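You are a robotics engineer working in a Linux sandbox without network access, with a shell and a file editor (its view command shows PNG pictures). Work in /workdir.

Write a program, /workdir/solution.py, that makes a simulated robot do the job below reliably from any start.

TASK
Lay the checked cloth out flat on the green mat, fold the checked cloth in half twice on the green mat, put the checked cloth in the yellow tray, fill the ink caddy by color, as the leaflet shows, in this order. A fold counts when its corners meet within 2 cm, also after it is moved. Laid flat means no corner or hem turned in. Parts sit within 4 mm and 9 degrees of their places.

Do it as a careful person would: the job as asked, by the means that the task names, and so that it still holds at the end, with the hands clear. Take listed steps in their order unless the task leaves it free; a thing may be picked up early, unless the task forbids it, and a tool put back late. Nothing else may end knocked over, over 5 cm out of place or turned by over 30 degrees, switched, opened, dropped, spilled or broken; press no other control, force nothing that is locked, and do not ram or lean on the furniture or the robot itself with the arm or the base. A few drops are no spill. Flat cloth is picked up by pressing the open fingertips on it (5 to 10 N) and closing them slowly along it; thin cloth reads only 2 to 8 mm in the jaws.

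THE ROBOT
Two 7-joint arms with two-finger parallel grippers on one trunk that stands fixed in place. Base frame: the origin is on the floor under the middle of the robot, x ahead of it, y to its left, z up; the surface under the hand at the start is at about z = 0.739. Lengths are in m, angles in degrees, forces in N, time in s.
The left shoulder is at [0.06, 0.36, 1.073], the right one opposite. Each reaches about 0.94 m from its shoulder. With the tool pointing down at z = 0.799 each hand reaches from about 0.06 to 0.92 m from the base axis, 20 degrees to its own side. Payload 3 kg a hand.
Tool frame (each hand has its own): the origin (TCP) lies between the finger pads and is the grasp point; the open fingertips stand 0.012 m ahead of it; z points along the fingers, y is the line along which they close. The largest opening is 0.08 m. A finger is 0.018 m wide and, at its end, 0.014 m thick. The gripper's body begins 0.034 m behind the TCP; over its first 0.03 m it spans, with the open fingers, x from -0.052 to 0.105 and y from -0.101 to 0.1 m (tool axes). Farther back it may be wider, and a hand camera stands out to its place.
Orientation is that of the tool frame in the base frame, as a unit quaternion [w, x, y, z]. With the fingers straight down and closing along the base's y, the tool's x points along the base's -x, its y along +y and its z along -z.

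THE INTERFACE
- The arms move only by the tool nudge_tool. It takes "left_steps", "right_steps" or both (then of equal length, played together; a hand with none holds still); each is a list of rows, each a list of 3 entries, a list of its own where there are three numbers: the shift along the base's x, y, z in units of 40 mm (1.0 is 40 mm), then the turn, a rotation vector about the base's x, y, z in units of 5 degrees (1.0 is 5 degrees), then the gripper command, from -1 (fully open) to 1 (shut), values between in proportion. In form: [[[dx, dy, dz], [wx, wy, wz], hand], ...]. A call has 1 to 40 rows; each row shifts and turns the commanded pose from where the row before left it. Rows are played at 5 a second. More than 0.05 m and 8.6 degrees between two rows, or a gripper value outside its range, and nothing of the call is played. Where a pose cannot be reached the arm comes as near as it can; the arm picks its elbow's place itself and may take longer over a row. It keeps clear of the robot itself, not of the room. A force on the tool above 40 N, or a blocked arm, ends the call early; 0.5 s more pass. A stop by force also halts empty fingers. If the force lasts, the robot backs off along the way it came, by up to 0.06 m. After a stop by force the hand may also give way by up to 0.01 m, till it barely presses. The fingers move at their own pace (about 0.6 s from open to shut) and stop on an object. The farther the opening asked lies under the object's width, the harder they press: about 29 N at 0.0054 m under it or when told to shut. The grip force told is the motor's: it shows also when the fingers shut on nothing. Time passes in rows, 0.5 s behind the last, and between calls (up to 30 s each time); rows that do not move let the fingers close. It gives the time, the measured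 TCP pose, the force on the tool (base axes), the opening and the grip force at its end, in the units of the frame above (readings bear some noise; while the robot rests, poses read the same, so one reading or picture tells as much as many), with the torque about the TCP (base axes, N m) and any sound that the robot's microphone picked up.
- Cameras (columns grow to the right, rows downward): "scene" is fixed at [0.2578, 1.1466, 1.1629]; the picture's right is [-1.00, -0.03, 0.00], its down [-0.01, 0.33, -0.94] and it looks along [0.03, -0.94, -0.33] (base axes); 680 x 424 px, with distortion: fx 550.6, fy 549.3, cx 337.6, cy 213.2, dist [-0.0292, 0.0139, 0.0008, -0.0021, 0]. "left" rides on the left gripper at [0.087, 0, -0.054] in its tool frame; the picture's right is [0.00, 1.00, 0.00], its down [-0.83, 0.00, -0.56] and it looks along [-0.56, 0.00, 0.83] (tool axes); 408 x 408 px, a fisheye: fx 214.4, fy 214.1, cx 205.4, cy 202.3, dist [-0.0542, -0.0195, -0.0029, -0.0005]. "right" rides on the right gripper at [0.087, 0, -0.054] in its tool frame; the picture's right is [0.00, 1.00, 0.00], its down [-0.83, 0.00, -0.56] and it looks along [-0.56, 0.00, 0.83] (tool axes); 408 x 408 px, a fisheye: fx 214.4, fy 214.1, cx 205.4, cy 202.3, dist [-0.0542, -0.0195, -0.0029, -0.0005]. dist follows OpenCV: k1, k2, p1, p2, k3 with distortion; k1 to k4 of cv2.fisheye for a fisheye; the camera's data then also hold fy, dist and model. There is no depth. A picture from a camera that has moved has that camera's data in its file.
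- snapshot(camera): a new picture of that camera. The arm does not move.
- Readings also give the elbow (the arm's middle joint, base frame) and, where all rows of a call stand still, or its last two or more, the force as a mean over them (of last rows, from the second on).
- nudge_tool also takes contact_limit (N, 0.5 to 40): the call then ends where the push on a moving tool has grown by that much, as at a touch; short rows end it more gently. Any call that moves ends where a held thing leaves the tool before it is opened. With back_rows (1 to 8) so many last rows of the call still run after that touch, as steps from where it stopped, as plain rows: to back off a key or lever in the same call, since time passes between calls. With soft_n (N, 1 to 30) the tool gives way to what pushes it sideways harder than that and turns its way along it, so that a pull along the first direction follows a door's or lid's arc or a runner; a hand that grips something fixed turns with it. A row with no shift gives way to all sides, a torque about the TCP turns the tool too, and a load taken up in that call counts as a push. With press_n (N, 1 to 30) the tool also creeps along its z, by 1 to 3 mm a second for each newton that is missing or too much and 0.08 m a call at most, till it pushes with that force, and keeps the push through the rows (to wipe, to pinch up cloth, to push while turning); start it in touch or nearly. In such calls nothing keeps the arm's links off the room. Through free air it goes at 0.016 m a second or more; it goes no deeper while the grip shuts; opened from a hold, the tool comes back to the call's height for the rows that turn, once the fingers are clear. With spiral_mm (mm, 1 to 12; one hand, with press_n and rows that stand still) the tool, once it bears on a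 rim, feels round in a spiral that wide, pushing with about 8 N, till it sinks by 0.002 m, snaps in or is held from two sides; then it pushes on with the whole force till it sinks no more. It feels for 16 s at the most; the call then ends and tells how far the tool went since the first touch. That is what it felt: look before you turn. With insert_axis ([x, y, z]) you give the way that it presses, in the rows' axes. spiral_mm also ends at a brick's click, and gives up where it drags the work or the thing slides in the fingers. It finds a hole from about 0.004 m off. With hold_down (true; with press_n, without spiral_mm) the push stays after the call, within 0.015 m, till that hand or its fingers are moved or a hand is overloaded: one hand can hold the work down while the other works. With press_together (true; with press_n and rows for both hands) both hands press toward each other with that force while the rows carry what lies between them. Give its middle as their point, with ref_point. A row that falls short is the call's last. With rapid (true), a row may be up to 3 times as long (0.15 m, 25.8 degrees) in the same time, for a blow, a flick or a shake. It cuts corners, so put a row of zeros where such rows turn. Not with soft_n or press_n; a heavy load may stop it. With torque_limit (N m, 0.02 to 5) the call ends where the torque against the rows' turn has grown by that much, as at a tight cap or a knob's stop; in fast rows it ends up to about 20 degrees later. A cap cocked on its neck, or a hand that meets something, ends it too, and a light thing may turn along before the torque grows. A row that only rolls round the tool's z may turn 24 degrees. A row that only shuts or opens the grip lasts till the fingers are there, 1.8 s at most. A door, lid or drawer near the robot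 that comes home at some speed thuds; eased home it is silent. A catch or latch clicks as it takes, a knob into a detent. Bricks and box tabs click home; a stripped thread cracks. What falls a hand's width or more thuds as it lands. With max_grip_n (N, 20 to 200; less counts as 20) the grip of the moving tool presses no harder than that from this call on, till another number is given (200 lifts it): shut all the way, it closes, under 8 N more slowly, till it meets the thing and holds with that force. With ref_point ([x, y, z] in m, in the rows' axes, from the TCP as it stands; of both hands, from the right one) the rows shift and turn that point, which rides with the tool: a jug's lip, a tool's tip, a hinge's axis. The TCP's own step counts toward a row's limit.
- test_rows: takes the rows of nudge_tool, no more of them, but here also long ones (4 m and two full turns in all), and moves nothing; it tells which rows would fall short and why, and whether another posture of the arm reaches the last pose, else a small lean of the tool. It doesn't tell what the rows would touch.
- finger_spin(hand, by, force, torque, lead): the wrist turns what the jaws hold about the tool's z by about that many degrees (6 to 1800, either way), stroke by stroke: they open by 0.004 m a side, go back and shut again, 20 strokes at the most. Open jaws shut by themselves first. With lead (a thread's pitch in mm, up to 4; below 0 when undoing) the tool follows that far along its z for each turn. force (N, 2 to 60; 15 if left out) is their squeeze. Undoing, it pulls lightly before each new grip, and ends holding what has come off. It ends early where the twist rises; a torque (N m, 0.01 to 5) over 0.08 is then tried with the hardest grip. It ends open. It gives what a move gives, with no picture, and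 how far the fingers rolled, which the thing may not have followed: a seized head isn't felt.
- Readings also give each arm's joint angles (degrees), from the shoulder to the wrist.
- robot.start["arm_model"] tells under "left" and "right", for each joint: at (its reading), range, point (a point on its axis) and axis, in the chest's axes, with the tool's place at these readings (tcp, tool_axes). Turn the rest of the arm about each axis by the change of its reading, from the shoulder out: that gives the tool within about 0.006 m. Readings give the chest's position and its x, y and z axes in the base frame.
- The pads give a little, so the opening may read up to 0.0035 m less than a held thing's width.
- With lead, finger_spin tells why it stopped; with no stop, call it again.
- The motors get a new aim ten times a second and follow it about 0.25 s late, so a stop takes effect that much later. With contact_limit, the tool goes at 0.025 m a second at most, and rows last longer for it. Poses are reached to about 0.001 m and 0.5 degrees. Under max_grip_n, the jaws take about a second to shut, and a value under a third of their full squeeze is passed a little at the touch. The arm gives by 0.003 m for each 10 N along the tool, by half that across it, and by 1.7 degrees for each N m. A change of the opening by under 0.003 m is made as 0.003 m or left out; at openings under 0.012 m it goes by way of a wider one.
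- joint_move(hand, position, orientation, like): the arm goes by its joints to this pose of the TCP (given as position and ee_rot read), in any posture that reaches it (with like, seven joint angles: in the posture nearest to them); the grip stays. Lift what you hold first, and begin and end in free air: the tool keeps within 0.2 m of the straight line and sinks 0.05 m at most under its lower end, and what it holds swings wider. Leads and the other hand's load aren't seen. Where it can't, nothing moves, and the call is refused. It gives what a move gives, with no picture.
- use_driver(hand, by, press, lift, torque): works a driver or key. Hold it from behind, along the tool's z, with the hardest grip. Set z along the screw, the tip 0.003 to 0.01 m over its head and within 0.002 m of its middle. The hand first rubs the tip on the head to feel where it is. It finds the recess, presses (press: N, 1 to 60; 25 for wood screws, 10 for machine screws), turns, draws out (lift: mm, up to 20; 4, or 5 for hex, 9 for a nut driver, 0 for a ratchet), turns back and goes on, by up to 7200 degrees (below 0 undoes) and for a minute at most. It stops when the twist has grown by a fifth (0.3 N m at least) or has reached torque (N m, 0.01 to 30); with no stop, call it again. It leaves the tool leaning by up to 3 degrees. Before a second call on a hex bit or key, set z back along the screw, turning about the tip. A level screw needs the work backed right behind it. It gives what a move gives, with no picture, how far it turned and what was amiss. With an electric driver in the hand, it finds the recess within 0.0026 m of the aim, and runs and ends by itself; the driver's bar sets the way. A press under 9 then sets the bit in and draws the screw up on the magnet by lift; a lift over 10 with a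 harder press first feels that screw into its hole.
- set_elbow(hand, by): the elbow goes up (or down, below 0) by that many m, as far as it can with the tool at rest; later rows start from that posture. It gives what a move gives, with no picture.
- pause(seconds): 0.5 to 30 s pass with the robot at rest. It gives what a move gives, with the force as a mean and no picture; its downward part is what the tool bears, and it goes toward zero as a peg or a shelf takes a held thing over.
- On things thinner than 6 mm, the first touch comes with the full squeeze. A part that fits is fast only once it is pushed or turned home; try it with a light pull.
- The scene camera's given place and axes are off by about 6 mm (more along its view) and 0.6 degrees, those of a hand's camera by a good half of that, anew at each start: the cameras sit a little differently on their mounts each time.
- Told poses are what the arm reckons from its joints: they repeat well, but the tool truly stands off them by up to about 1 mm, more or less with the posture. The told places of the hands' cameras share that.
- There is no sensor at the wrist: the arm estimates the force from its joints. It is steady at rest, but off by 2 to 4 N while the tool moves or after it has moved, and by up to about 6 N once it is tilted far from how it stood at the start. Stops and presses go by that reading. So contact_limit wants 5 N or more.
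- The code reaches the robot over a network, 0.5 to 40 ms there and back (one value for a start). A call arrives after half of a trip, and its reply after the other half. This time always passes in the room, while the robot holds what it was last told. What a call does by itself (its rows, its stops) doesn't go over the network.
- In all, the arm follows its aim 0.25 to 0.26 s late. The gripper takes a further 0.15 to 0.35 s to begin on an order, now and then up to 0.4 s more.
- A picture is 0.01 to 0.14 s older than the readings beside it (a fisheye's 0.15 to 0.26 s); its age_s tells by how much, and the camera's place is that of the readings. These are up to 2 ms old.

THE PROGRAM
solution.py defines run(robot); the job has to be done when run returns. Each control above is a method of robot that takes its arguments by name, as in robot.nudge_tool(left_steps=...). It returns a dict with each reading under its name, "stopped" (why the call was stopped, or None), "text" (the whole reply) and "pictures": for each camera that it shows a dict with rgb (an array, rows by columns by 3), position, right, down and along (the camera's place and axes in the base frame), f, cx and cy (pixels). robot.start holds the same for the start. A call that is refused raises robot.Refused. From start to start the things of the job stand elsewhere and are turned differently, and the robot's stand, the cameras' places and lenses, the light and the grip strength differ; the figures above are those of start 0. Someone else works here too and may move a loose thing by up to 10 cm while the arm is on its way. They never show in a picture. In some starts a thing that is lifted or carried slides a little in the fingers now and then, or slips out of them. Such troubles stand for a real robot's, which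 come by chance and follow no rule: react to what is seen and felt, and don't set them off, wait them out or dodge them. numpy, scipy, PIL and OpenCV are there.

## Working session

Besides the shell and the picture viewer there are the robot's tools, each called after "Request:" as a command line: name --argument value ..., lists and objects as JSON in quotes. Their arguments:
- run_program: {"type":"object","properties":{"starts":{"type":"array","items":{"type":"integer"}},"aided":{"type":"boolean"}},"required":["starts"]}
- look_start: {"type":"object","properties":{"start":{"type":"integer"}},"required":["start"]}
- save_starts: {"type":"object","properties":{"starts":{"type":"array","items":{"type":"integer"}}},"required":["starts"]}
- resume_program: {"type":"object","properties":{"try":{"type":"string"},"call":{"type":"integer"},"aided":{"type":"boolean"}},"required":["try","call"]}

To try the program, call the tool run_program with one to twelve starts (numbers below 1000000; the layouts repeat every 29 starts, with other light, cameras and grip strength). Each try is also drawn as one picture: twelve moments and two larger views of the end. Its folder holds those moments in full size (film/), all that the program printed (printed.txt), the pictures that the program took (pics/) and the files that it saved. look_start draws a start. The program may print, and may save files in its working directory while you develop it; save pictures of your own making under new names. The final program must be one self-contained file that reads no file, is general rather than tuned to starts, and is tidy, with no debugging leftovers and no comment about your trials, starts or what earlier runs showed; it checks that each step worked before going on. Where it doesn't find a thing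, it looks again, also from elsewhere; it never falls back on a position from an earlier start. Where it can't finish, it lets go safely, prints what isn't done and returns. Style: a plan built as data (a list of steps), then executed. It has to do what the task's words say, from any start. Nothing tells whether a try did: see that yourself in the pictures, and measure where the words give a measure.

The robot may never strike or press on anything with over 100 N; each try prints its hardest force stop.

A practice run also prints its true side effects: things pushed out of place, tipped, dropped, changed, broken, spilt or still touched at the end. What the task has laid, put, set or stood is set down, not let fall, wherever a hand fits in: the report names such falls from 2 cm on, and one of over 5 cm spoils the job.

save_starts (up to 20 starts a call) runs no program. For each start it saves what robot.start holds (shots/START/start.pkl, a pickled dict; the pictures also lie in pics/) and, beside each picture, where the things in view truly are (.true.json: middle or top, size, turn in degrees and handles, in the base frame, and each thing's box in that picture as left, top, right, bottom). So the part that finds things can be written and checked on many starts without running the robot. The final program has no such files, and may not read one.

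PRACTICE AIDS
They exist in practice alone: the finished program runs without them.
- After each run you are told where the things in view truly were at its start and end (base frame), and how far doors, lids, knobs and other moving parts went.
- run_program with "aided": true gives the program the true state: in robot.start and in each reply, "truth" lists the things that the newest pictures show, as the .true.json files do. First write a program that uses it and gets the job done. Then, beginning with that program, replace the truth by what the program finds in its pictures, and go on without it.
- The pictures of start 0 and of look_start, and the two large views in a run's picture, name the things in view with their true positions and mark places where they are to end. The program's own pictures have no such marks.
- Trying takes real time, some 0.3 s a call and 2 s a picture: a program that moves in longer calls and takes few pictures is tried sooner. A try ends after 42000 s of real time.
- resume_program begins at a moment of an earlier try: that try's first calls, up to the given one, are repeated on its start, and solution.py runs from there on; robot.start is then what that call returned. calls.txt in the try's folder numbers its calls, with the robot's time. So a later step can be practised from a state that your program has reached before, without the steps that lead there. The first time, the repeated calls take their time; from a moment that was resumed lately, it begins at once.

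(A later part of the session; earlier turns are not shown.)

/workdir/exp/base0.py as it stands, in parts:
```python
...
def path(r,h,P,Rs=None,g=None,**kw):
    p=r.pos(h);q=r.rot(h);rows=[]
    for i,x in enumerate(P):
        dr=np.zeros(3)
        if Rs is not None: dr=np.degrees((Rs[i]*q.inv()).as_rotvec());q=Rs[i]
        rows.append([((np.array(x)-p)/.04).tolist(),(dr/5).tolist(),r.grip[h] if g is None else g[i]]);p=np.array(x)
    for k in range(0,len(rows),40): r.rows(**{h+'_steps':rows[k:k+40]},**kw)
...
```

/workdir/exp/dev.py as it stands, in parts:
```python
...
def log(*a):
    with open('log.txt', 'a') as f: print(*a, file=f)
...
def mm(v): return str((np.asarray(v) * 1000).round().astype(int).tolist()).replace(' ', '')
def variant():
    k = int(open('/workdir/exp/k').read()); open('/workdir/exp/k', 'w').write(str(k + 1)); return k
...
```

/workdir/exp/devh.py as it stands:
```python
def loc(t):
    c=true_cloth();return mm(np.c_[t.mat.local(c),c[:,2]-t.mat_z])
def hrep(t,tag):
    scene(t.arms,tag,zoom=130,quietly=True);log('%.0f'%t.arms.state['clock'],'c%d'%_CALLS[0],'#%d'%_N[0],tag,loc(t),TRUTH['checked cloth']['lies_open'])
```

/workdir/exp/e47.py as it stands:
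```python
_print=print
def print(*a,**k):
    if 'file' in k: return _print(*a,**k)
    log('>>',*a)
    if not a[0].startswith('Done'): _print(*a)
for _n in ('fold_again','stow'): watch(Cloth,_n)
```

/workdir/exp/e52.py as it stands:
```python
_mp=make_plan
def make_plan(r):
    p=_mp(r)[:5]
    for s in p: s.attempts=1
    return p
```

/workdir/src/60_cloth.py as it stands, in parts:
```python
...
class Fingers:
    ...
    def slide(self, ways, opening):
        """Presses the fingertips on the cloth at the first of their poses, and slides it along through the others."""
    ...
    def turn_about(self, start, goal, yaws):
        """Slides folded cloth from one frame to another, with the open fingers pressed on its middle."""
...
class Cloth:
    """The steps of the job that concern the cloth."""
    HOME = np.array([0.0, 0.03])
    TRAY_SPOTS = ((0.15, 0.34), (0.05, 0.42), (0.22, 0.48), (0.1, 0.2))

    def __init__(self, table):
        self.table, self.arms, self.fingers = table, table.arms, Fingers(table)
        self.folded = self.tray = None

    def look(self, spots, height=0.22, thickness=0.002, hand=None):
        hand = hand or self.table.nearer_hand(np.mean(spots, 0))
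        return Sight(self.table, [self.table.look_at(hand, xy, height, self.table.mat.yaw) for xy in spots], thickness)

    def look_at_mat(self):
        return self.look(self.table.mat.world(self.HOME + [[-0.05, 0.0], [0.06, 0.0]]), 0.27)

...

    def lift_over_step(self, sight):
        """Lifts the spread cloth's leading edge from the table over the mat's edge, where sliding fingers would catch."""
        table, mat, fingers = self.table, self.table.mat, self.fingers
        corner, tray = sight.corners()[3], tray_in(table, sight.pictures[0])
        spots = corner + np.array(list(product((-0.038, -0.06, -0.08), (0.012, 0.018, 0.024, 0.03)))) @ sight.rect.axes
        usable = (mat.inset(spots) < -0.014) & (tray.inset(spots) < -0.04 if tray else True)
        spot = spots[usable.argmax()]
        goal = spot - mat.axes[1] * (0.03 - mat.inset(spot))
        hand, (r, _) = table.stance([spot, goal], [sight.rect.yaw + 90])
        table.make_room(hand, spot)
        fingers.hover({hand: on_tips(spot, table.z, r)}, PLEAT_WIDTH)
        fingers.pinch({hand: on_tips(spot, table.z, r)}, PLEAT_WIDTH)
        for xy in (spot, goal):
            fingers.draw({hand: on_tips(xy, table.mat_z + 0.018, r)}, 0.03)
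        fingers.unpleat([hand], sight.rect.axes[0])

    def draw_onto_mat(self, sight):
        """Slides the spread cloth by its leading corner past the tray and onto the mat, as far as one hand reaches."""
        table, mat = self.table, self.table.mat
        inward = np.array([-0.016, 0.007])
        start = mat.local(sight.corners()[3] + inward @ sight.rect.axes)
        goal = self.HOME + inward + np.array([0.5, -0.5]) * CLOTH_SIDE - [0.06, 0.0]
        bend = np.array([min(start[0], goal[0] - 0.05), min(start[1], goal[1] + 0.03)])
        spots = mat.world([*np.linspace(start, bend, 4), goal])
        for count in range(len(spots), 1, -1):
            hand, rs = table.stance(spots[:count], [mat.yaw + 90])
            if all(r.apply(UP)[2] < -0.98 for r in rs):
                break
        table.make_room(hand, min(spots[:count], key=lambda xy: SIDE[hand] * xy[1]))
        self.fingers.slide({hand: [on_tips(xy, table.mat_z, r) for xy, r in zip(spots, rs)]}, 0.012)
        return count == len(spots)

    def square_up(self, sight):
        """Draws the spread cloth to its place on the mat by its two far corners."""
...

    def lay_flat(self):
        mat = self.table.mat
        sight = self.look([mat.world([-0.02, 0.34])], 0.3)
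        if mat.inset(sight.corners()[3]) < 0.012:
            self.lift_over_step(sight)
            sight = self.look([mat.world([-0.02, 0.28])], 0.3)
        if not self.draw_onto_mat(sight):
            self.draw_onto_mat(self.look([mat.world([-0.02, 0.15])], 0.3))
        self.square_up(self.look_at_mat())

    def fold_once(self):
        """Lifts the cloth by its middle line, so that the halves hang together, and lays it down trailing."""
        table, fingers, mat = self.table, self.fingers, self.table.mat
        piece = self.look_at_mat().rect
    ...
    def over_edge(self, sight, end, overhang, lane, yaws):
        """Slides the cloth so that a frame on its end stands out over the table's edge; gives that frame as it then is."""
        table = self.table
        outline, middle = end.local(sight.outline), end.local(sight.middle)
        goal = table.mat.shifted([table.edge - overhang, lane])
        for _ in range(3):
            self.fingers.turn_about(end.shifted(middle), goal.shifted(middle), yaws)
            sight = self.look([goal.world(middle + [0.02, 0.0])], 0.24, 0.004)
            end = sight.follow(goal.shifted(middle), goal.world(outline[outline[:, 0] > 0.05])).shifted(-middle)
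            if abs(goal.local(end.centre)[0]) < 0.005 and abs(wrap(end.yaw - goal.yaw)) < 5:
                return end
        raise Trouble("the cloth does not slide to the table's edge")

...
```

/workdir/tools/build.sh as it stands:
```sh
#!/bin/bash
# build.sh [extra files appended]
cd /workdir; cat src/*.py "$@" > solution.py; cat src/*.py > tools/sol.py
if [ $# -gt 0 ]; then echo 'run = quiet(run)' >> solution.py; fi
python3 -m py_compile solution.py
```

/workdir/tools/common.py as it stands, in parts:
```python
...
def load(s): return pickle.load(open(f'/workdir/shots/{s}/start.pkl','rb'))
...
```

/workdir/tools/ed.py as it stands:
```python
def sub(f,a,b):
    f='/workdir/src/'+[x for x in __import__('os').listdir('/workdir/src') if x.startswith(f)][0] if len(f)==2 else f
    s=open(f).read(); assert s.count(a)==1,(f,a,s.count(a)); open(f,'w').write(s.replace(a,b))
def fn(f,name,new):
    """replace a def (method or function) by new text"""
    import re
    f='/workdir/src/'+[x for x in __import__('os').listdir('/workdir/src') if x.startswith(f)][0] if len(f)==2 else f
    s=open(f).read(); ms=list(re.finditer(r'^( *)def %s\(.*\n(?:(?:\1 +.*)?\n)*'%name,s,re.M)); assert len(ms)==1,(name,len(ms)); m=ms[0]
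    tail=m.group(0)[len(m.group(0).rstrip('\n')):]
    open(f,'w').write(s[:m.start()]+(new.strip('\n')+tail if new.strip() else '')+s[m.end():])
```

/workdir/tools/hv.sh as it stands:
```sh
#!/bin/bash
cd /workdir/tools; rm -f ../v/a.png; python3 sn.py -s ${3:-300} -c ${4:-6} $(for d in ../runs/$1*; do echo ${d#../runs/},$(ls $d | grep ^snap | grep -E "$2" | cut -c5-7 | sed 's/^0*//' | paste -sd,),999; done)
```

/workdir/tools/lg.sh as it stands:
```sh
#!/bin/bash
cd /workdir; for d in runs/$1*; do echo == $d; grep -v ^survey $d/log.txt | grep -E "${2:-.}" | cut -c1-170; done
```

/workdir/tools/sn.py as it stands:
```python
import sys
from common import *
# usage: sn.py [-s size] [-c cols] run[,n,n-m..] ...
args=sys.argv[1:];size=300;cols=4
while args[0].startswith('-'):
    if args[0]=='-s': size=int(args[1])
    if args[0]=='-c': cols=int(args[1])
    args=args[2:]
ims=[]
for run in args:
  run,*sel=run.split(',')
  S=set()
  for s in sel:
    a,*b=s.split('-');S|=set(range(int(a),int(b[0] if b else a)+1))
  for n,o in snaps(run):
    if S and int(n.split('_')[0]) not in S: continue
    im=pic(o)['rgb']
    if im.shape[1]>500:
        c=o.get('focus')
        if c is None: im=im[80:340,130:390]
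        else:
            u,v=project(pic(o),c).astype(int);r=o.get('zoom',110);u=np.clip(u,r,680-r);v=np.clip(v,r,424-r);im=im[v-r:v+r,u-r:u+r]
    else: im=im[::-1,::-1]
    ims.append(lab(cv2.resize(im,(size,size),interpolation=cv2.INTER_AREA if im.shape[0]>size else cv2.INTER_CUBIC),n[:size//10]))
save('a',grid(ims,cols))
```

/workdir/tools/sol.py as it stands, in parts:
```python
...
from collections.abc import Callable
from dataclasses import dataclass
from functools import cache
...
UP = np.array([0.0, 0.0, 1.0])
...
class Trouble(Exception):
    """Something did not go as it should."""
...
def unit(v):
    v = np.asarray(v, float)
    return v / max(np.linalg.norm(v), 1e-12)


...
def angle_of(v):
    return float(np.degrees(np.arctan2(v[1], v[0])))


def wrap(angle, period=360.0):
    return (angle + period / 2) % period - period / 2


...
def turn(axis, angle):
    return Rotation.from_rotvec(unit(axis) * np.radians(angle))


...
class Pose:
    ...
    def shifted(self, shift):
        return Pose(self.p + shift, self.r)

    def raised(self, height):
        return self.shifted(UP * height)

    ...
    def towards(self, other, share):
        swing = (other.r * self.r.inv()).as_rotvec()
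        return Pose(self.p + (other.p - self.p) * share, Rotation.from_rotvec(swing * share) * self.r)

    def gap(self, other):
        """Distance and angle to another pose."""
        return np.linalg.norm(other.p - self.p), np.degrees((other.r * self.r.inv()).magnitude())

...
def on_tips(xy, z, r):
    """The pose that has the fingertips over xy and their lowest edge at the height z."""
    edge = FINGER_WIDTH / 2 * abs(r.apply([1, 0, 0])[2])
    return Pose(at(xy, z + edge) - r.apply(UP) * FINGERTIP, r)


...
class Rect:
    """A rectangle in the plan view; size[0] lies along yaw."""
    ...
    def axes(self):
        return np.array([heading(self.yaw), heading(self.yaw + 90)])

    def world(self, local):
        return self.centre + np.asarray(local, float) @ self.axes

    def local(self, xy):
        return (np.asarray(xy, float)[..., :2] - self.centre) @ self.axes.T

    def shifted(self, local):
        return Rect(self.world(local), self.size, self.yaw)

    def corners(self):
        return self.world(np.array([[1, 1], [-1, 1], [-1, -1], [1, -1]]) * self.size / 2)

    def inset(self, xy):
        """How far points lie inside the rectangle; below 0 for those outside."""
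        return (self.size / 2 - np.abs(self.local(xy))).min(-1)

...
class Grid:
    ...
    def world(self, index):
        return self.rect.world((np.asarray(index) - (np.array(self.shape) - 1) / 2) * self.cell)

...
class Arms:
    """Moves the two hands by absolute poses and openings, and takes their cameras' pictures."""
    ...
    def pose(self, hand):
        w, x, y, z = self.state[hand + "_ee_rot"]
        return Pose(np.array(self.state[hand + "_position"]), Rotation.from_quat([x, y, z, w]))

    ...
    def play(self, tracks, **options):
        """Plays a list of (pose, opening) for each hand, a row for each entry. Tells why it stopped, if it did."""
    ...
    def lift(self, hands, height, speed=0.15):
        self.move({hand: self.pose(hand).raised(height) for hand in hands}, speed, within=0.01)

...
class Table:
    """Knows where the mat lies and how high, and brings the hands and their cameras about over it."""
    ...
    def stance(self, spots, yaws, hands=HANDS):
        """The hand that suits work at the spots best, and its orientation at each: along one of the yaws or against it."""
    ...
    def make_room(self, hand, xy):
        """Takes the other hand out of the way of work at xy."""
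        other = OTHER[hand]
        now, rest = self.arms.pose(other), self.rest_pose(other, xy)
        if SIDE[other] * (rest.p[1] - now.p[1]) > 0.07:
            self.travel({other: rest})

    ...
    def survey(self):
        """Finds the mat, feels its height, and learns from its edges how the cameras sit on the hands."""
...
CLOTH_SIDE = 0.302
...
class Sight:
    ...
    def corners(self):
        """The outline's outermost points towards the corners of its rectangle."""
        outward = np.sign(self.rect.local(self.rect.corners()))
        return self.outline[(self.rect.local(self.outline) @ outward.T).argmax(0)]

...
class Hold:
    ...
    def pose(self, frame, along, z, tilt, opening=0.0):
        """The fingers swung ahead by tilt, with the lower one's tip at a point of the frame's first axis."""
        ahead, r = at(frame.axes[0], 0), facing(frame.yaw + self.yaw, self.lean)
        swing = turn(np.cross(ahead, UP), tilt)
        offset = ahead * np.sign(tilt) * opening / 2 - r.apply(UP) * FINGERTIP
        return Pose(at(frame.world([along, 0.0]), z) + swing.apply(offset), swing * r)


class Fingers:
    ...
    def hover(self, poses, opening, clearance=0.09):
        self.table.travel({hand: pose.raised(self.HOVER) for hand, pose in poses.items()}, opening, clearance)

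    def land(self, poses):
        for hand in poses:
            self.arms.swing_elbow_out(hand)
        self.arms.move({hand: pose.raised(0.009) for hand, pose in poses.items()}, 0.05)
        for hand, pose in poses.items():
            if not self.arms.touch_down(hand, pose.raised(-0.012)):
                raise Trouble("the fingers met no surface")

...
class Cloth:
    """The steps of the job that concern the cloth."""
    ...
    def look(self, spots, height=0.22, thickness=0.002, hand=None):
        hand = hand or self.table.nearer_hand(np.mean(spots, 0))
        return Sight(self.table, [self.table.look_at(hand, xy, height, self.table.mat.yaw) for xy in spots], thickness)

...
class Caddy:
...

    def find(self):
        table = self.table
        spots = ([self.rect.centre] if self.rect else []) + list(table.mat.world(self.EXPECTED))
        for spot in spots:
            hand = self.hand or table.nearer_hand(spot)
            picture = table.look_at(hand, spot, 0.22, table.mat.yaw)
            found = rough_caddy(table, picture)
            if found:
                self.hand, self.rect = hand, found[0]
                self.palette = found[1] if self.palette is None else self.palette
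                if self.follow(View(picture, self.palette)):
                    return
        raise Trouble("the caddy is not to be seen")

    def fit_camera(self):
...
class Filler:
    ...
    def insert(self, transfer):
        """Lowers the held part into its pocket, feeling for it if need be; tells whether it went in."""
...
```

View /workdir/v/a.png

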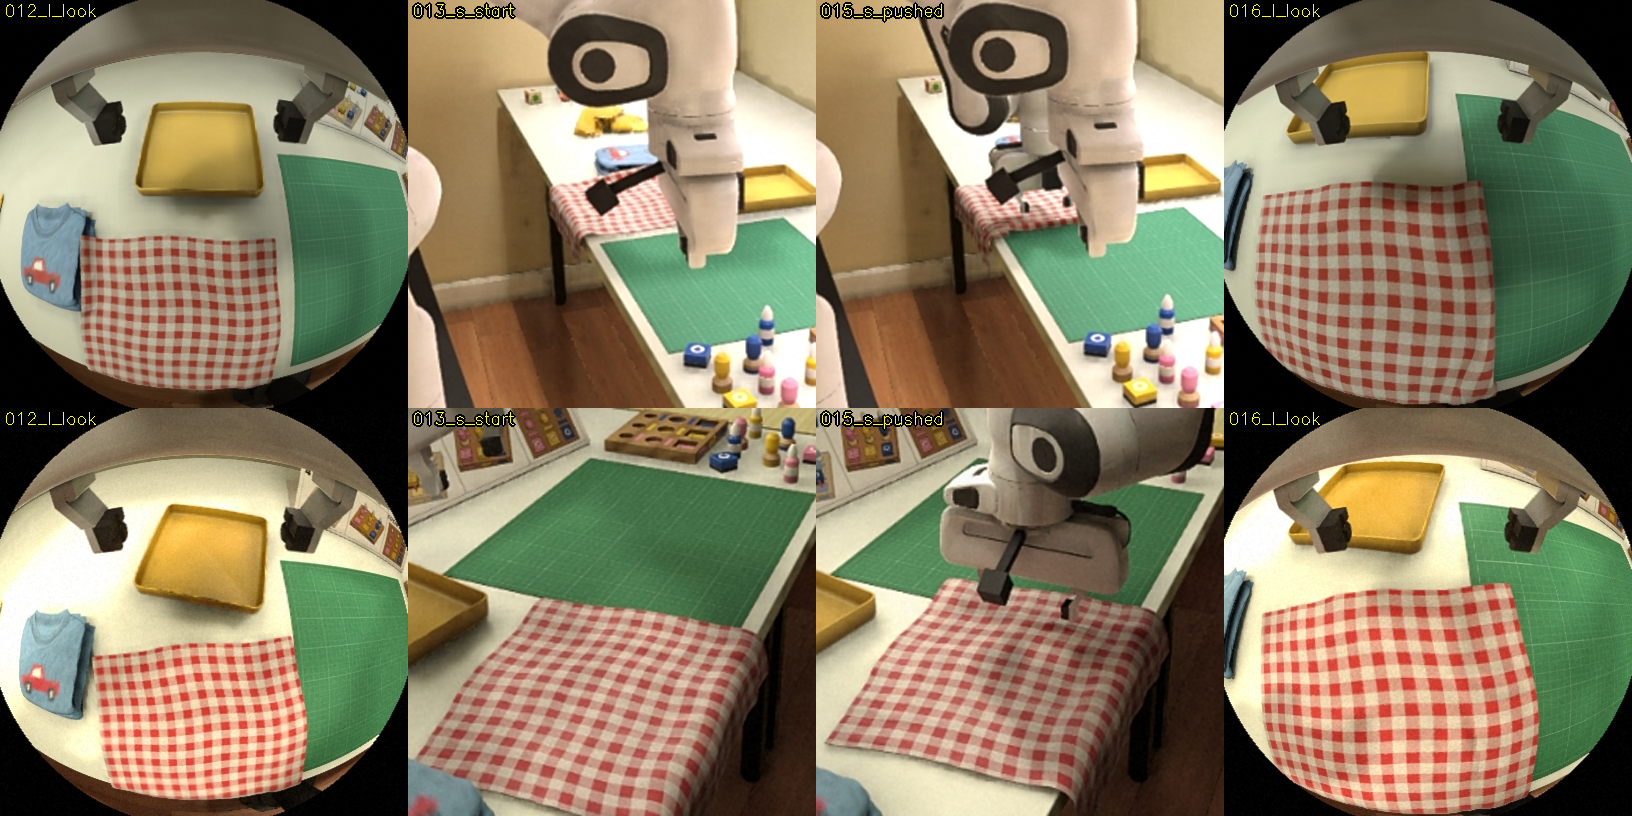

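```bash
cd /workdir && cat > exp/e59.py <<'EOF'
def push(self,sight,squeeze,slant=12):
        table, mat, f, a = self.table, self.table.mat, self.fingers, self.arms
        far,near=sight.corners()[[3,2]]
        hem=Rect(near+unit(far-near)*0.06,np.zeros(2),angle_of(far-near))
        x,y=mat.local(hem.centre);log('hem',mm([x,y]),'%.1f'%(hem.yaw-mat.yaw))
        frames=[hem,Rect(mat.world([x+0.01,min(y,0.215)]),hem.size,mat.yaw+slant),Rect(mat.world([x+0.02,0.16]),hem.size,mat.yaw+slant),Rect(mat.world([x+0.02,0.155]),hem.size,mat.yaw+4)]
        spots=[fr.world([0,0.065]) for fr in frames]
        hand,rs=table.stance(spots,[hem.yaw+90])
        table.make_room(hand,spots[-1])
        way=[on_tips(xy,table.z,turn(UP,fr.yaw-hem.yaw)*rs[0]) for xy,fr in zip(spots,frames)]
        f.hover({hand:way[0]},0.07);f.land({hand:way[0]})
        for leg in range(1,len(way)):
            distance, angle = way[leg - 1].gap(way[leg])
            shares = np.r_[0, np.linspace(0, 1, int(max(distance / 0.008, angle / 2, 3)) + 1)]
            sunk=a.pose(hand).p[2]-way[leg-1].p[2]
            a.play({hand:[(way[leg-1].towards(way[leg],s).raised(sunk),0.07-(squeeze if leg<3 else 0)) for s in shares]},press_n=5)
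            hrep(table,'leg%d'%leg)
        a.lift([hand],0.03)
def run(robot):
    a=Arms(robot);t=Table(a);t.survey();c=Cloth(t);mat=t.mat
    s=c.look([mat.world([-0.02,0.34])],0.3);hrep(t,'start')
    push(c,s,0.004*(variant()//2%2));hrep(t,'pushed')
    s=c.look([mat.world([-0.06,0.25])],0.2)
EOF
echo 0 > exp/k; tools/build.sh exp/dev.py exp/devh.py exp/e59.py
```

```text
(no output)
```

Request:
run_program --starts '[22,24,51,53]' --aided true

```text
start 22: the program ran to its end; ended at 68 s after 47 calls; force stops 0; side effects: none; picture: runs/112_start22/film.png
truly, at the start (base frame, m): checked cloth middle [0.555, 0.382, 0.74], its own corners [[0.46, 0.546, 0.683], [0.44, 0.245, 0.683], [0.686, 0.223, 0.746], [0.701, 0.505, 0.785]], 84% lying open; green mat top [0.638, -0.007, 0.747], turned -94.0 degrees; yellow tray top [0.858, 0.319, 0.749], turned -96.0 degrees; pink ink cube middle [0.549, -0.447, 0.755], turned -91.0 degrees; pink dauber middle [0.523, -0.394, 0.771], turned -88.0 degrees; pink ink refill middle [0.522, -0.336, 0.775], turned 89.0 degrees; yellow ink cube middle [0.47, -0.362, 0.755], turned -87.0 degrees; yellow dauber middle [0.472, -0.306, 0.771], turned 57.0 degrees; yellow ink refill middle [0.589, -0.343, 0.775], turned 35.0 degrees; blue ink cube middle [0.468, -0.233, 0.755], turned 143.0 degrees; blue dauber middle [0.531, -0.281, 0.771], turned 110.0 degrees; blue ink refill middle [0.58, -0.226, 0.775], turned -64.0 degrees; oak ink caddy middle [0.711, -0.338, 0.756], turned -94.0 degrees; yellow tray middle [0.858, 0.319, 0.759], turned -96.0 degrees
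truly, at the end (base frame, m): checked cloth middle [0.543, 0.298, 0.738], its own corners [[0.453, 0.418, 0.646], [0.435, 0.156, 0.703], [0.698, 0.166, 0.748], [0.656, 0.465, 0.746]], 81% lying open; green mat top [0.638, -0.007, 0.747], turned -94.0 degrees; yellow tray top [0.858, 0.319, 0.749], turned -96.0 degrees; pink ink cube middle [0.549, -0.447, 0.755], turned -91.0 degrees; pink dauber middle [0.523, -0.394, 0.771], turned -88.0 degrees; pink ink refill middle [0.522, -0.336, 0.775], turned 89.0 degrees; yellow ink cube middle [0.47, -0.362, 0.755], turned -87.0 degrees; yellow dauber middle [0.472, -0.306, 0.771], turned 57.0 degrees; yellow ink refill middle [0.589, -0.343, 0.775], turned 35.0 degrees; blue ink cube middle [0.468, -0.233, 0.755], turned 143.0 degrees; blue dauber middle [0.531, -0.281, 0.771], turned 110.0 degrees; blue ink refill middle [0.58, -0.226, 0.775], turned -64.0 degrees; yellow tray middle [0.858, 0.319, 0.759], turned -96.0 degrees; folded blue baby t-shirt middle [0.677, 0.586, 0.773]; folded blue baby t-shirt middle [0.671, 0.58, 0.754]; oak ink caddy middle [0.711, -0.338, 0.756], turned -94.0 degrees

start 24: the program ran to its end; ended at 66 s after 46 calls; force stops 0; side effects: none; picture: runs/112_start24/film.png
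truly, at the start (base frame, m): checked cloth middle [0.474, 0.545, 0.732], its own corners [[0.362, 0.702, 0.679], [0.363, 0.402, 0.676], [0.615, 0.395, 0.736], [0.613, 0.676, 0.775]], 86% lying open; green mat top [0.578, 0.161, 0.737], turned -90.0 degrees; yellow tray top [0.745, 0.515, 0.739], turned -67.0 degrees; pink ink cube middle [0.438, -0.167, 0.745], turned 47.0 degrees; pink dauber middle [0.504, -0.212, 0.761], turned -37.0 degrees; pink ink refill middle [0.557, -0.242, 0.765], turned -138.0 degrees; yellow ink cube middle [0.428, -0.227, 0.745], turned -90.0 degrees; yellow dauber middle [0.471, -0.086, 0.761], turned -54.0 degrees; yellow ink refill middle [0.442, -0.27, 0.765], turned -177.0 degrees; blue ink cube middle [0.412, -0.095, 0.745], turned 92.0 degrees; blue dauber middle [0.528, -0.151, 0.761], turned 28.0 degrees; blue ink refill middle [0.49, -0.262, 0.765], turned 158.0 degrees; oak ink caddy middle [0.673, -0.164, 0.746], turned -90.0 degrees; ink caddy leaflet middle [0.892, -0.029, 0.868], turned -94.0 degrees
truly, at the end (base frame, m): checked cloth middle [0.468, 0.463, 0.73], its own corners [[0.362, 0.591, 0.649], [0.354, 0.303, 0.701], [0.629, 0.337, 0.738], [0.582, 0.635, 0.736]], 86% lying open; green mat top [0.578, 0.161, 0.737], turned -90.0 degrees; yellow tray top [0.745, 0.515, 0.739], turned -67.0 degrees; pink ink cube middle [0.438, -0.167, 0.745], turned 47.0 degrees; pink dauber middle [0.504, -0.212, 0.761], turned -37.0 degrees; pink ink refill middle [0.557, -0.242, 0.765], turned -138.0 degrees; yellow ink cube middle [0.428, -0.227, 0.745], turned -90.0 degrees; yellow dauber middle [0.471, -0.086, 0.761], turned -54.0 degrees; yellow ink refill middle [0.442, -0.27, 0.765], turned -177.0 degrees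; blue ink cube middle [0.412, -0.095, 0.745], turned 92.0 degrees; blue dauber middle [0.528, -0.151, 0.761], turned 28.0 degrees; blue ink refill middle [0.49, -0.262, 0.765], turned 158.0 degrees; yellow tray middle [0.745, 0.515, 0.749], turned -67.0 degrees; folded blue baby t-shirt middle [0.578, 0.756, 0.764]; folded blue baby t-shirt middle [0.573, 0.75, 0.744]; oak ink caddy middle [0.673, -0.164, 0.746], turned -90.0 degrees

start 51: the program ran to its end; ended at 69 s after 47 calls; force stops 0; side effects: none; picture: runs/112_start51/film.png
truly, at the start (base frame, m): checked cloth middle [0.555, 0.382, 0.74], its own corners [[0.46, 0.546, 0.683], [0.44, 0.245, 0.683], [0.686, 0.223, 0.746], [0.701, 0.505, 0.785]], 84% lying open; green mat top [0.638, -0.007, 0.747], turned -94.0 degrees; yellow tray top [0.858, 0.319, 0.749], turned -96.0 degrees; pink ink cube middle [0.549, -0.447, 0.755], turned -91.0 degrees; pink dauber middle [0.523, -0.394, 0.771], turned -88.0 degrees; pink ink refill middle [0.522, -0.336, 0.775], turned 89.0 degrees; yellow ink cube middle [0.47, -0.362, 0.755], turned -87.0 degrees; yellow dauber middle [0.472, -0.306, 0.771], turned 57.0 degrees; yellow ink refill middle [0.589, -0.343, 0.775], turned 35.0 degrees; blue ink cube middle [0.468, -0.233, 0.755], turned 143.0 degrees; blue dauber middle [0.531, -0.281, 0.771], turned 110.0 degrees; blue ink refill middle [0.58, -0.226, 0.775], turned -64.0 degrees; oak ink caddy middle [0.711, -0.338, 0.756], turned -94.0 degrees
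truly, at the end (base frame, m): checked cloth middle [0.54, 0.296, 0.737], its own corners [[0.449, 0.42, 0.643], [0.427, 0.137, 0.713], [0.695, 0.167, 0.748], [0.654, 0.466, 0.746]], 82% lying open; green mat top [0.638, -0.007, 0.747], turned -94.0 degrees; yellow tray top [0.858, 0.319, 0.749], turned -96.0 degrees; pink ink cube middle [0.549, -0.447, 0.755], turned -91.0 degrees; pink dauber middle [0.523, -0.394, 0.771], turned -88.0 degrees; pink ink refill middle [0.522, -0.336, 0.775], turned 89.0 degrees; yellow ink cube middle [0.47, -0.362, 0.755], turned -87.0 degrees; yellow dauber middle [0.472, -0.306, 0.771], turned 57.0 degrees; yellow ink refill middle [0.589, -0.343, 0.775], turned 35.0 degrees; blue ink cube middle [0.468, -0.233, 0.755], turned 143.0 degrees; blue dauber middle [0.531, -0.281, 0.771], turned 110.0 degrees; blue ink refill middle [0.58, -0.226, 0.775], turned -64.0 degrees; yellow tray middle [0.858, 0.319, 0.759], turned -96.0 degrees; folded blue baby t-shirt middle [0.677, 0.586, 0.773]; folded blue baby t-shirt middle [0.671, 0.58, 0.754]; oak ink caddy middle [0.711, -0.338, 0.756], turned -94.0 degrees

start 53: the program ran to its end; ended at 65 s after 46 calls; force stops 0; side effects: none; picture: runs/112_start53/film.png
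truly, at the start (base frame, m): checked cloth middle [0.474, 0.545, 0.732], its own corners [[0.362, 0.703, 0.679], [0.363, 0.402, 0.676], [0.615, 0.395, 0.736], [0.613, 0.676, 0.775]], 86% lying open; green mat top [0.578, 0.162, 0.737], turned -90.0 degrees; yellow tray top [0.745, 0.516, 0.739], turned -67.0 degrees; pink ink cube middle [0.438, -0.167, 0.745], turned 47.0 degrees; pink dauber middle [0.504, -0.212, 0.761], turned -37.0 degrees; pink ink refill middle [0.557, -0.242, 0.765], turned -138.0 degrees; yellow ink cube middle [0.428, -0.227, 0.745], turned -90.0 degrees; yellow dauber middle [0.471, -0.086, 0.761], turned -54.0 degrees; yellow ink refill middle [0.442, -0.27, 0.765], turned -177.0 degrees; blue ink cube middle [0.412, -0.095, 0.745], turned 92.0 degrees; blue dauber middle [0.528, -0.151, 0.761], turned 28.0 degrees; blue ink refill middle [0.49, -0.262, 0.765], turned 158.0 degrees; oak ink caddy middle [0.673, -0.164, 0.746], turned -90.0 degrees; yellow tray middle [0.745, 0.516, 0.749], turned -67.0 degrees; ink caddy leaflet middle [0.892, -0.029, 0.868], turned -94.0 degrees
truly, at the end (base frame, m): checked cloth middle [0.472, 0.461, 0.731], its own corners [[0.363, 0.596, 0.661], [0.355, 0.306, 0.698], [0.629, 0.327, 0.738], [0.595, 0.626, 0.736]], 87% lying open; green mat top [0.578, 0.162, 0.737], turned -90.0 degrees; yellow tray top [0.745, 0.516, 0.739], turned -67.0 degrees; pink ink cube middle [0.438, -0.167, 0.745], turned 47.0 degrees; pink dauber middle [0.504, -0.212, 0.761], turned -37.0 degrees; pink ink refill middle [0.557, -0.242, 0.765], turned -138.0 degrees; yellow ink cube middle [0.428, -0.227, 0.745], turned -90.0 degrees; yellow dauber middle [0.471, -0.086, 0.761], turned -54.0 degrees; yellow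 ink refill middle [0.442, -0.27, 0.765], turned -177.0 degrees; blue ink cube middle [0.412, -0.095, 0.745], turned 92.0 degrees; blue dauber middle [0.528, -0.151, 0.761], turned 28.0 degrees; blue ink refill middle [0.49, -0.262, 0.765], turned 158.0 degrees; yellow tray middle [0.745, 0.516, 0.749], turned -67.0 degrees; folded blue baby t-shirt middle [0.578, 0.756, 0.764]; folded blue baby t-shirt middle [0.573, 0.75, 0.744]; oak ink caddy middle [0.673, -0.164, 0.746], turned -90.0 degrees
```

```bash
cd /workdir && tools/lg.sh 112; tools/hv.sh 112 'l_look' 408 4
```

```text
== runs/112_start22
   sight [12] at [-76,380] size [218,295] yaw 0.1 area 0.72 gaps [4,2,4,8]
49 c32 #13 start [[-215,539,-63],[-215,237,-63],[32,232,0],[28,515,39]] 0.84
hem [-124,237] 1.2
58 c38 #14 leg1 [[-216,493,-96],[-214,199,-54],[34,234,0],[-6,512,27]] 0.79
60 c40 #15 leg2 [[-215,424,-106],[-212,147,-32],[44,190,2],[-19,485,0]] 0.79
62 c42 #16 leg3 [[-215,408,-97],[-217,154,-31],[48,175,2],[-14,472,0]] 0.78
63 c44 #17 pushed [[-216,411,-100],[-212,147,-43],[48,176,2],[-14,472,0]] 0.81
   sight [18] at [-80,301] size [215,286] yaw 7.9 area 0.66 gaps [18,37,10,1]
== runs/112_start24
   sight [12] at [-75,381] size [222,292] yaw 0.1 area 0.72 gaps [4,2,3,3]
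44 c30 #13 start [[-219,539,-57],[-216,239,-60],[36,234,0],[32,515,39]] 0.86
hem [-124,237] -0.4
56 c37 #14 leg1 [[-219,484,-102],[-218,188,-45],[41,241,0],[-14,515,30]] 0.82
58 c39 #15 leg2 [[-219,428,-98],[-215,141,-22],[47,190,2],[-14,485,0]] 0.82
60 c41 #16 leg3 [[-218,423,-85],[-217,142,-16],[50,175,2],[1,473,0]] 0.84
61 c43 #17 pushed [[-220,428,-87],[-225,140,-34],[50,176,2],[1,473,0]] 0.86
   sight [18] at [-78,302] size [221,288] yaw 7.1 area 0.69 gaps [11,46,5,2]
== runs/112_start51
   sight [12] at [-76,381] size [219,296] yaw 0.2 area 0.72 gaps [3,3,3,7]
49 c32 #13 start [[-217,539,-63],[-216,237,-63],[31,232,0],[27,515,39]] 0.84
hem [-124,237] 1.2
59 c38 #14 leg1 [[-217,488,-99],[-218,193,-51],[33,233,0],[-10,515,28]] 0.81
61 c40 #15 leg2 [[-214,418,-107],[-212,132,-8],[44,187,2],[-20,482,0]] 0.8
63 c42 #16 leg3 [[-219,407,-101],[-208,128,0],[46,176,2],[-16,473,0]] 0.81
64 c44 #17 pushed [[-219,412,-103],[-222,128,-33],[44,177,2],[-17,472,0]] 0.82
   sight [18] at [-82,302] size [216,293] yaw 8.3 area 0.68 gaps [16,46,1,1]
== runs/112_start53
   sight [12] at [-75,380] size [221,290] yaw 0.1 area 0.71 gaps [5,1,3,9]
44 c30 #13 start [[-221,539,-58],[-217,238,-61],[35,234,-1],[30,515,38]] 0.86
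hem [-124,239] 1.2
56 c37 #14 leg1 [[-220,487,-98],[-218,189,-47],[41,237,-1],[-12,515,30]] 0.84
58 c39 #15 leg2 [[-220,430,-93],[-214,141,-25],[46,186,1],[-8,482,-1]] 0.83
59 c41 #16 leg3 [[-224,425,-75],[-221,146,-18],[49,165,1],[13,465,-1]] 0.85
61 c43 #17 pushed [[-219,432,-77],[-224,142,-39],[50,166,1],[13,464,-1]] 0.87
   sight [18] at [-74,297] size [224,285] yaw 4.4 area 0.69 gaps [11,36,6,2]
```

View /workdir/v/a.png

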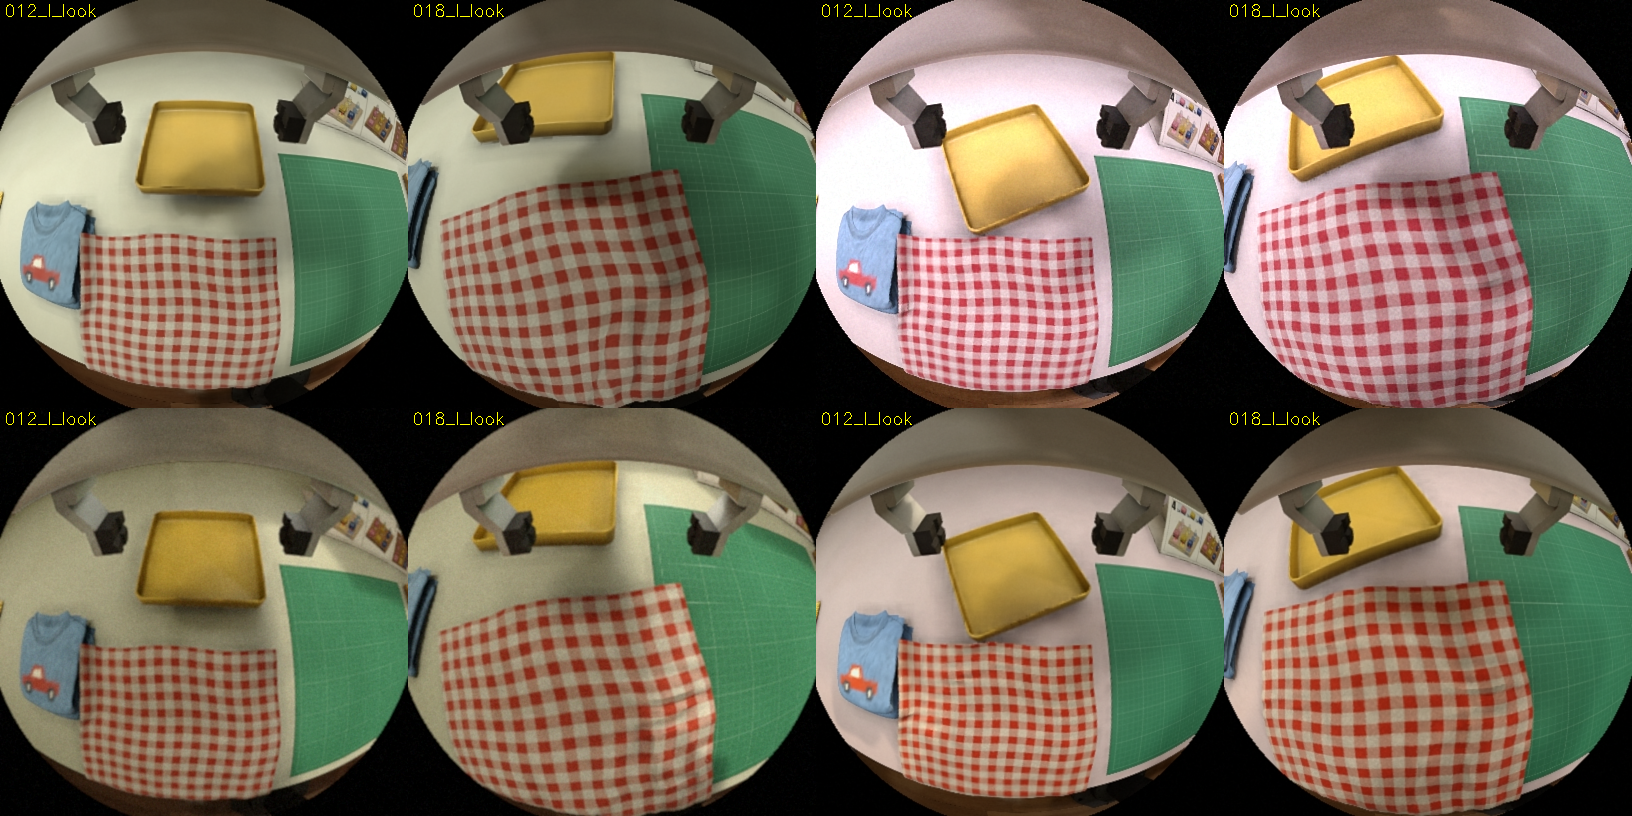

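```bash
cd /workdir/tools && cat common.py | head -60; cat > z5.py <<'EOF'
import json,glob,numpy as np
from sol import Rect,wrap
for s in range(29):
    T={}
    for f in glob.glob(f'../shots/{s}/pics/*.true.json'):
        d=json.load(open(f)); d=d if isinstance(d,list) else d.get('things',d)
        for t in d: T.setdefault(t['name'],{}).update(t)
    m=T['green mat'];M=Rect(np.array(m['top'][:2]),0,wrap(m['yaw'],90))
    if 'checked cloth' not in T: print(s,'-');continue
    c=np.array(T['checked cloth']['own_corners']);l=np.c_[M.local(c),c[:,2]-m['top'][2]]*1000
    t=T.get('yellow tray');tl=(M.local((t.get('centre') or t['top'])[:2])*1000).round().astype(int).tolist()+[round(wrap(t['yaw']-M.yaw,90))] if t else None
    print(s,l.round().astype(int).tolist(),'slant %.0f'%np.degrees(np.arctan2(l[2,1]-l[1,1],l[2,0]-l[1,0]+50)),tl,np.round(m['top'][:2],2))
EOF
python3 z5.py
```

```text
import pickle,json,numpy as np,cv2
def load(s): return pickle.load(open(f'/workdir/shots/{s}/start.pkl','rb'))
def truth(s):
    out={}
    for c in ('scene','left','right'):
        for t in json.load(open(f'/workdir/shots/{s}/pics/000_{c}.true.json'))['things']:
            out.setdefault(t['name'],{}).update({k:v for k,v in t.items() if k!='box'})
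    return out
def save(n,im): cv2.imwrite('/workdir/v/'+n+'.png',im[...,::-1] if im.ndim==3 else im)
def grid(ims,nc):
    h=max(i.shape[0] for i in ims);w=max(i.shape[1] for i in ims)
    nr=-(-len(ims)//nc);G=np.zeros((nr*h,nc*w,3),np.uint8)
    for k,i in enumerate(ims):
        if i.ndim==2:i=np.dstack([i]*3)
        G[k//nc*h:k//nc*h+i.shape[0],k%nc*w:k%nc*w+i.shape[1]]=i
    return G
def lab(im,t):
    im=np.ascontiguousarray(im).copy();cv2.putText(im,str(t),(4,16),0,0.55,(0,0,0),3);cv2.putText(im,str(t),(4,16),0,0.55,(255,255,0),1);return im
import glob,os
def snaps(run):
    return [(os.path.basename(f)[4:-4],pickle.load(open(f,'rb'))) for f in sorted(glob.glob(f'/workdir/runs/{run}'+('' if 'start' in run else '*')+f'/snap*.pkl'))]
def pic(o): return list(o['pictures'].values())[0]
def project(p,P):
    d=np.asarray(P,float)-p['position'];x=d@np.array(p['right']);y=d@np.array(p['down']);z=d@np.array(p['along'])
    k=p['dist']
    if p['model']=='fisheye':
        r=np.hypot(x,y)+1e-12;t=np.arctan2(r,z);td=t*(1+k[0]*t**2+k[1]*t**4+k[2]*t**6+k[3]*t**8);td=np.where(t>1.35,9,td)
        u=x/r*td;v=y/r*td
    else:
        z=np.maximum(z,1e-3);a=x/z;b=y/z;r2=a*a+b*b;f=1+k[0]*r2+k[1]*r2**2
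        u=a*f+2*k[2]*a*b+k[3]*(r2+2*a*a);v=b*f+k[2]*(r2+2*b*b)+2*k[3]*a*b
    return np.stack([p['cx']+p['f']*u,p['cy']+p['fy']*v],-1)
def plane(p,c,ex,ey,w,h,res):
    a=(np.arange(int(w/res))*res-w/2);b=(np.arange(int(h/res))*res-h/2)
    P=np.array(c)+a[None,:,None]*np.array(ex)+b[:,None,None]*np.array(ey)
    uv=project(p,P).astype(np.float32)
    return cv2.remap(p['rgb'],uv[...,0],uv[...,1],cv2.INTER_CUBIC)
def top(p,c,w,h,res): return plane(p,c,[0,-1,0],[-1,0,0],w,h,res)
0 [[-220, 455, -74], [-219, 154, -50], [44, 174, 1], [18, 475, -1]] slant 4 [142, 372, 12] [0.43 0.11]
1 [[-213, 490, -66], [-212, 188, -61], [37, 188, 1], [31, 490, -1]] slant -0 [160, 327, -11] [0.49 0.15]
2 [[-217, 485, -48], [-215, 186, -76], [17, 153, 1], [33, 452, 18]] slant -7 [135, 368, 2] [0.65 0.  ]
3 [[-225, 519, -57], [-217, 220, -76], [18, 197, 2], [34, 499, -1]] slant -5 [151, 337, -12] [ 0.69 -0.09]
4 [[-125, 457, -1], [-164, 261, 1], [-38, 360, -1], [-119, 386, 8]] slant 29 [161, 338, -19] [ 0.61 -0.04]
5 [[-220, 484, -74], [-213, 184, -77], [21, 176, 1], [20, 479, -1]] slant -2 [177, 321, -9] [ 0.45 -0.01]
6 [[-213, 552, -44], [-217, 251, -66], [28, 233, -1], [47, 517, 27]] slant -4 [100, 374, 4] [ 0.51 -0.07]
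7 [[-217, 505, -54], [-215, 205, -78], [16, 174, 1], [42, 475, -1]] slant -6 [145, 328, -1] [ 0.72 -0.02]
8 [[-218, 503, -65], [-215, 201, -79], [14, 183, 1], [26, 485, -1]] slant -4 [161, 358, -10] [0.49 0.04]
9 [[-216, 460, -66], [-219, 162, -52], [42, 174, 1], [21, 466, 30]] slant 2 [98, 344, -3] [0.58 0.13]
10 [[-213, 521, -62], [-217, 221, -86], [7, 189, 1], [31, 491, -1]] slant -7 [169, 333, -9] [0.5  0.15]
11 [[-220, 473, -74], [-219, 172, -48], [46, 193, 1], [18, 494, -1]] slant 4 [147, 372, -5] [0.56 0.06]
12 [[-222, 493, -57], [-215, 193, -80], [12, 164, 1], [35, 465, -1]] slant -6 [187, 341, -32] [0.54 0.1 ]
13 [[-216, 484, -79], [-217, 183, -47], [47, 210, -1], [13, 507, 9]] slant 5 [194, 333, -12] [0.6  0.01]
14 [[-214, 496, -63], [-218, 196, -76], [20, 177, 1], [30, 479, -1]] slant -4 [144, 333, -3] [0.56 0.05]
15 [[-131, 441, 1], [-153, 241, 0], [-24, 310, -2], [-84, 369, -2]] slant 21 [159, 329, -9] [ 0.69 -0.1 ]
16 [[-222, 474, -49], [-222, 172, -53], [41, 168, 1], [42, 466, -1]] slant -1 [146, 342, -9] [0.64 0.02]
17 [[-204, 507, -70], [-218, 212, -75], [22, 195, 2], [35, 492, -1]] slant -3 [136, 376, -9] [0.55 0.17]
18 [[-223, 517, -55], [-219, 216, -73], [22, 193, 1], [37, 496, -1]] slant -5 [227, 320, -11] [ 0.49 -0.02]
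19 [[-216, 496, -64], [-219, 193, -56], [40, 197, 2], [30, 499, -1]] slant 1 [147, 369, 4] [0.48 0.06]
20 [[-87, 374, 2], [-95, 329, -1], [-62, 276, 0], [-36, 363, -1]] slant -33 [147, 349, 2] [ 0.47 -0.46]
21 [[-216, 510, -52], [-215, 210, -77], [18, 178, 1], [43, 480, -1]] slant -6 [154, 371, 5] [ 0.69 -0.04]
22 [[-216, 539, -64], [-215, 238, -64], [32, 233, -1], [27, 515, 38]] slant -1 [197, 341, -2] [ 0.64 -0.01]
23 [[-223, 521, -53], [-216, 220, -76], [19, 202, 3], [36, 494, -1]] slant -4 [128, 349, -18] [0.66 0.  ]
24 [[-216, 541, -58], [-215, 241, -61], [37, 234, -1], [35, 515, 38]] slant -1 [167, 354, 23] [0.58 0.16]
25 [[-212, 505, -63], [-214, 203, -60], [38, 209, 1], [32, 499, 9]] slant 1 [117, 368, -3] [0.54 0.12]
26 [[-219, 514, -66], [-218, 212, -70], [24, 204, 1], [27, 506, -1]] slant -2 [216, 327, -32] [0.55 0.12]
27 [[-216, 546, -50], [-216, 247, -71], [16, 219, 15], [38, 515, 29]] slant -6 [100, 352, 4] [0.5 0. ]
28 [[-222, 501, -55], [-215, 200, -78], [16, 173, 1], [36, 474, -1]] slant -6 [210, 336, -28] [ 0.68 -0.  ]
```

```bash
cd /workdir && cp -r src src_bak_1340 && cat tools/ed.py && python3 - <<'EOF'
import sys; sys.path.insert(0,'tools'); from ed import *
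fn('60','lift_over_step','''    def push_over_step(self, sight):
        """Pushes the spread cloth's leading hem onto the mat. The hem climbs the mat's edge only if it meets it aslant."""
        table, mat = self.table, self.table.mat
        near, far = sight.corners()[2:]
        hem = Rect(far, sight.rect.size, angle_of(far - near))
        yaw = hem.yaw if mat.inset(far) > 0.003 else mat.yaw + 10
        frames = [hem, Rect(far, hem.size, yaw), Rect(far - mat.axes[1] * (0.028 - mat.inset(far)), hem.size, yaw)]
        spots = [frame.world([-0.14, 0.072]) for frame in frames]
        hand, rs = table.stance(spots, [hem.yaw + 90])
        table.make_room(hand, spots[-1])
        self.fingers.slide({hand: [on_tips(xy, table.z, turn(UP, frame.yaw - hem.yaw) * r)
                                   for xy, frame, r in zip(spots, frames, rs)]}, 0.07)
''')
fn('60','lay_flat','''    def lay_flat(self):
        mat = self.table.mat
        for _ in range(5):
            sight = self.find()
            corner = sight.corners()[3]
            if mat.inset(corner) < 0.012:
                self.push_over_step(sight)
            elif mat.local(corner)[1] > self.HOME[1] - CLOTH_SIDE / 2 + 0.02:
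                self.draw_onto_mat(sight)
            else:
                return self.square_up(sight)
        raise Trouble("the cloth does not come onto the mat")
''')
sub('60','''        self.fingers.slide({hand: [on_tips(xy, table.mat_z, r) for xy, r in zip(spots, rs)]}, 0.012)
        return count == len(spots)
''','''        self.fingers.slide({hand: [on_tips(xy, table.mat_z, r) for xy, r in zip(spots, rs)]}, 0.012)
        self.middle = sight.middle + spots[count - 1] - spots[0]
''')
sub('60','''        self.folded = self.tray = None
''','''        self.middle = self.folded = self.tray = None
''')
sub('60','''    def look_at_mat(self):''','''    def find(self):
        """Looks for the loose cloth where it should be or is likely to be, until it is seen from right above."""
        mat = self.table.mat
        for spot in ([] if self.middle is None else [self.middle]) + list(mat.world(self.SPOTS)):
            with suppress(Trouble):
                for _ in range(3):
                    sight = self.look([spot + 0.05 * mat.axes[0]], 0.3)
                    self.middle = sight.middle
                    if np.linalg.norm(sight.middle - spot) < 0.07:
                        return sight
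                    spot = sight.middle
        raise Trouble("the cloth is not to be seen")

    def look_at_mat(self):''')
sub('60','''    TRAY_SPOTS =''','''    SPOTS = ((-0.07, 0.34), (-0.05, 0.0), (-0.07, 0.55), (-0.07, -0.25))
    TRAY_SPOTS =''')
sub('00','from dataclasses','from contextlib import suppress\nfrom dataclasses')
sub('60','''            self.fingers.turn_about(end.shifted(middle), goal.shifted(middle), yaws)
''','''            self.fingers.turn_about(end.shifted(middle), goal.shifted(middle), yaws)
            self.folded = Rect(goal.world(middle), self.folded.size, goal.yaw + swing)
''')
sub('60','''        outline, middle = end.local(sight.outline), end.local(sight.middle)
''','''        outline, middle, swing = end.local(sight.outline), end.local(sight.middle), self.folded.yaw - end.yaw
''')
EOF
grep -n "def push_over_step" -A3 src/60_cloth.py; tools/build.sh exp/dev.py exp/devc.py exp/e47.py exp/e52.py
```

```text
def sub(f,a,b):
    f='/workdir/src/'+[x for x in __import__('os').listdir('/workdir/src') if x.startswith(f)][0] if len(f)==2 else f
    s=open(f).read(); assert s.count(a)==1,(f,a,s.count(a)); open(f,'w').write(s.replace(a,b))
def fn(f,name,new):
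    """replace a def (method or function) by new text"""
    import re
    f='/workdir/src/'+[x for x in __import__('os').listdir('/workdir/src') if x.startswith(f)][0] if len(f)==2 else f
    s=open(f).read(); ms=list(re.finditer(r'^( *)def %s\(.*\n(?:(?:\1 +.*)?\n)*'%name,s,re.M)); assert len(ms)==1,(name,len(ms)); m=ms[0]
    tail=m.group(0)[len(m.group(0).rstrip('\n')):]
    open(f,'w').write(s[:m.start()]+(new.strip('\n')+tail if new.strip() else '')+s[m.end():])
226:    def push_over_step(self, sight):
227-        """Pushes the spread cloth's leading hem onto the mat. The hem climbs the mat's edge only if it meets it aslant."""
228-        table, mat = self.table, self.table.mat
229-        near, far = sight.corners()[2:]
```

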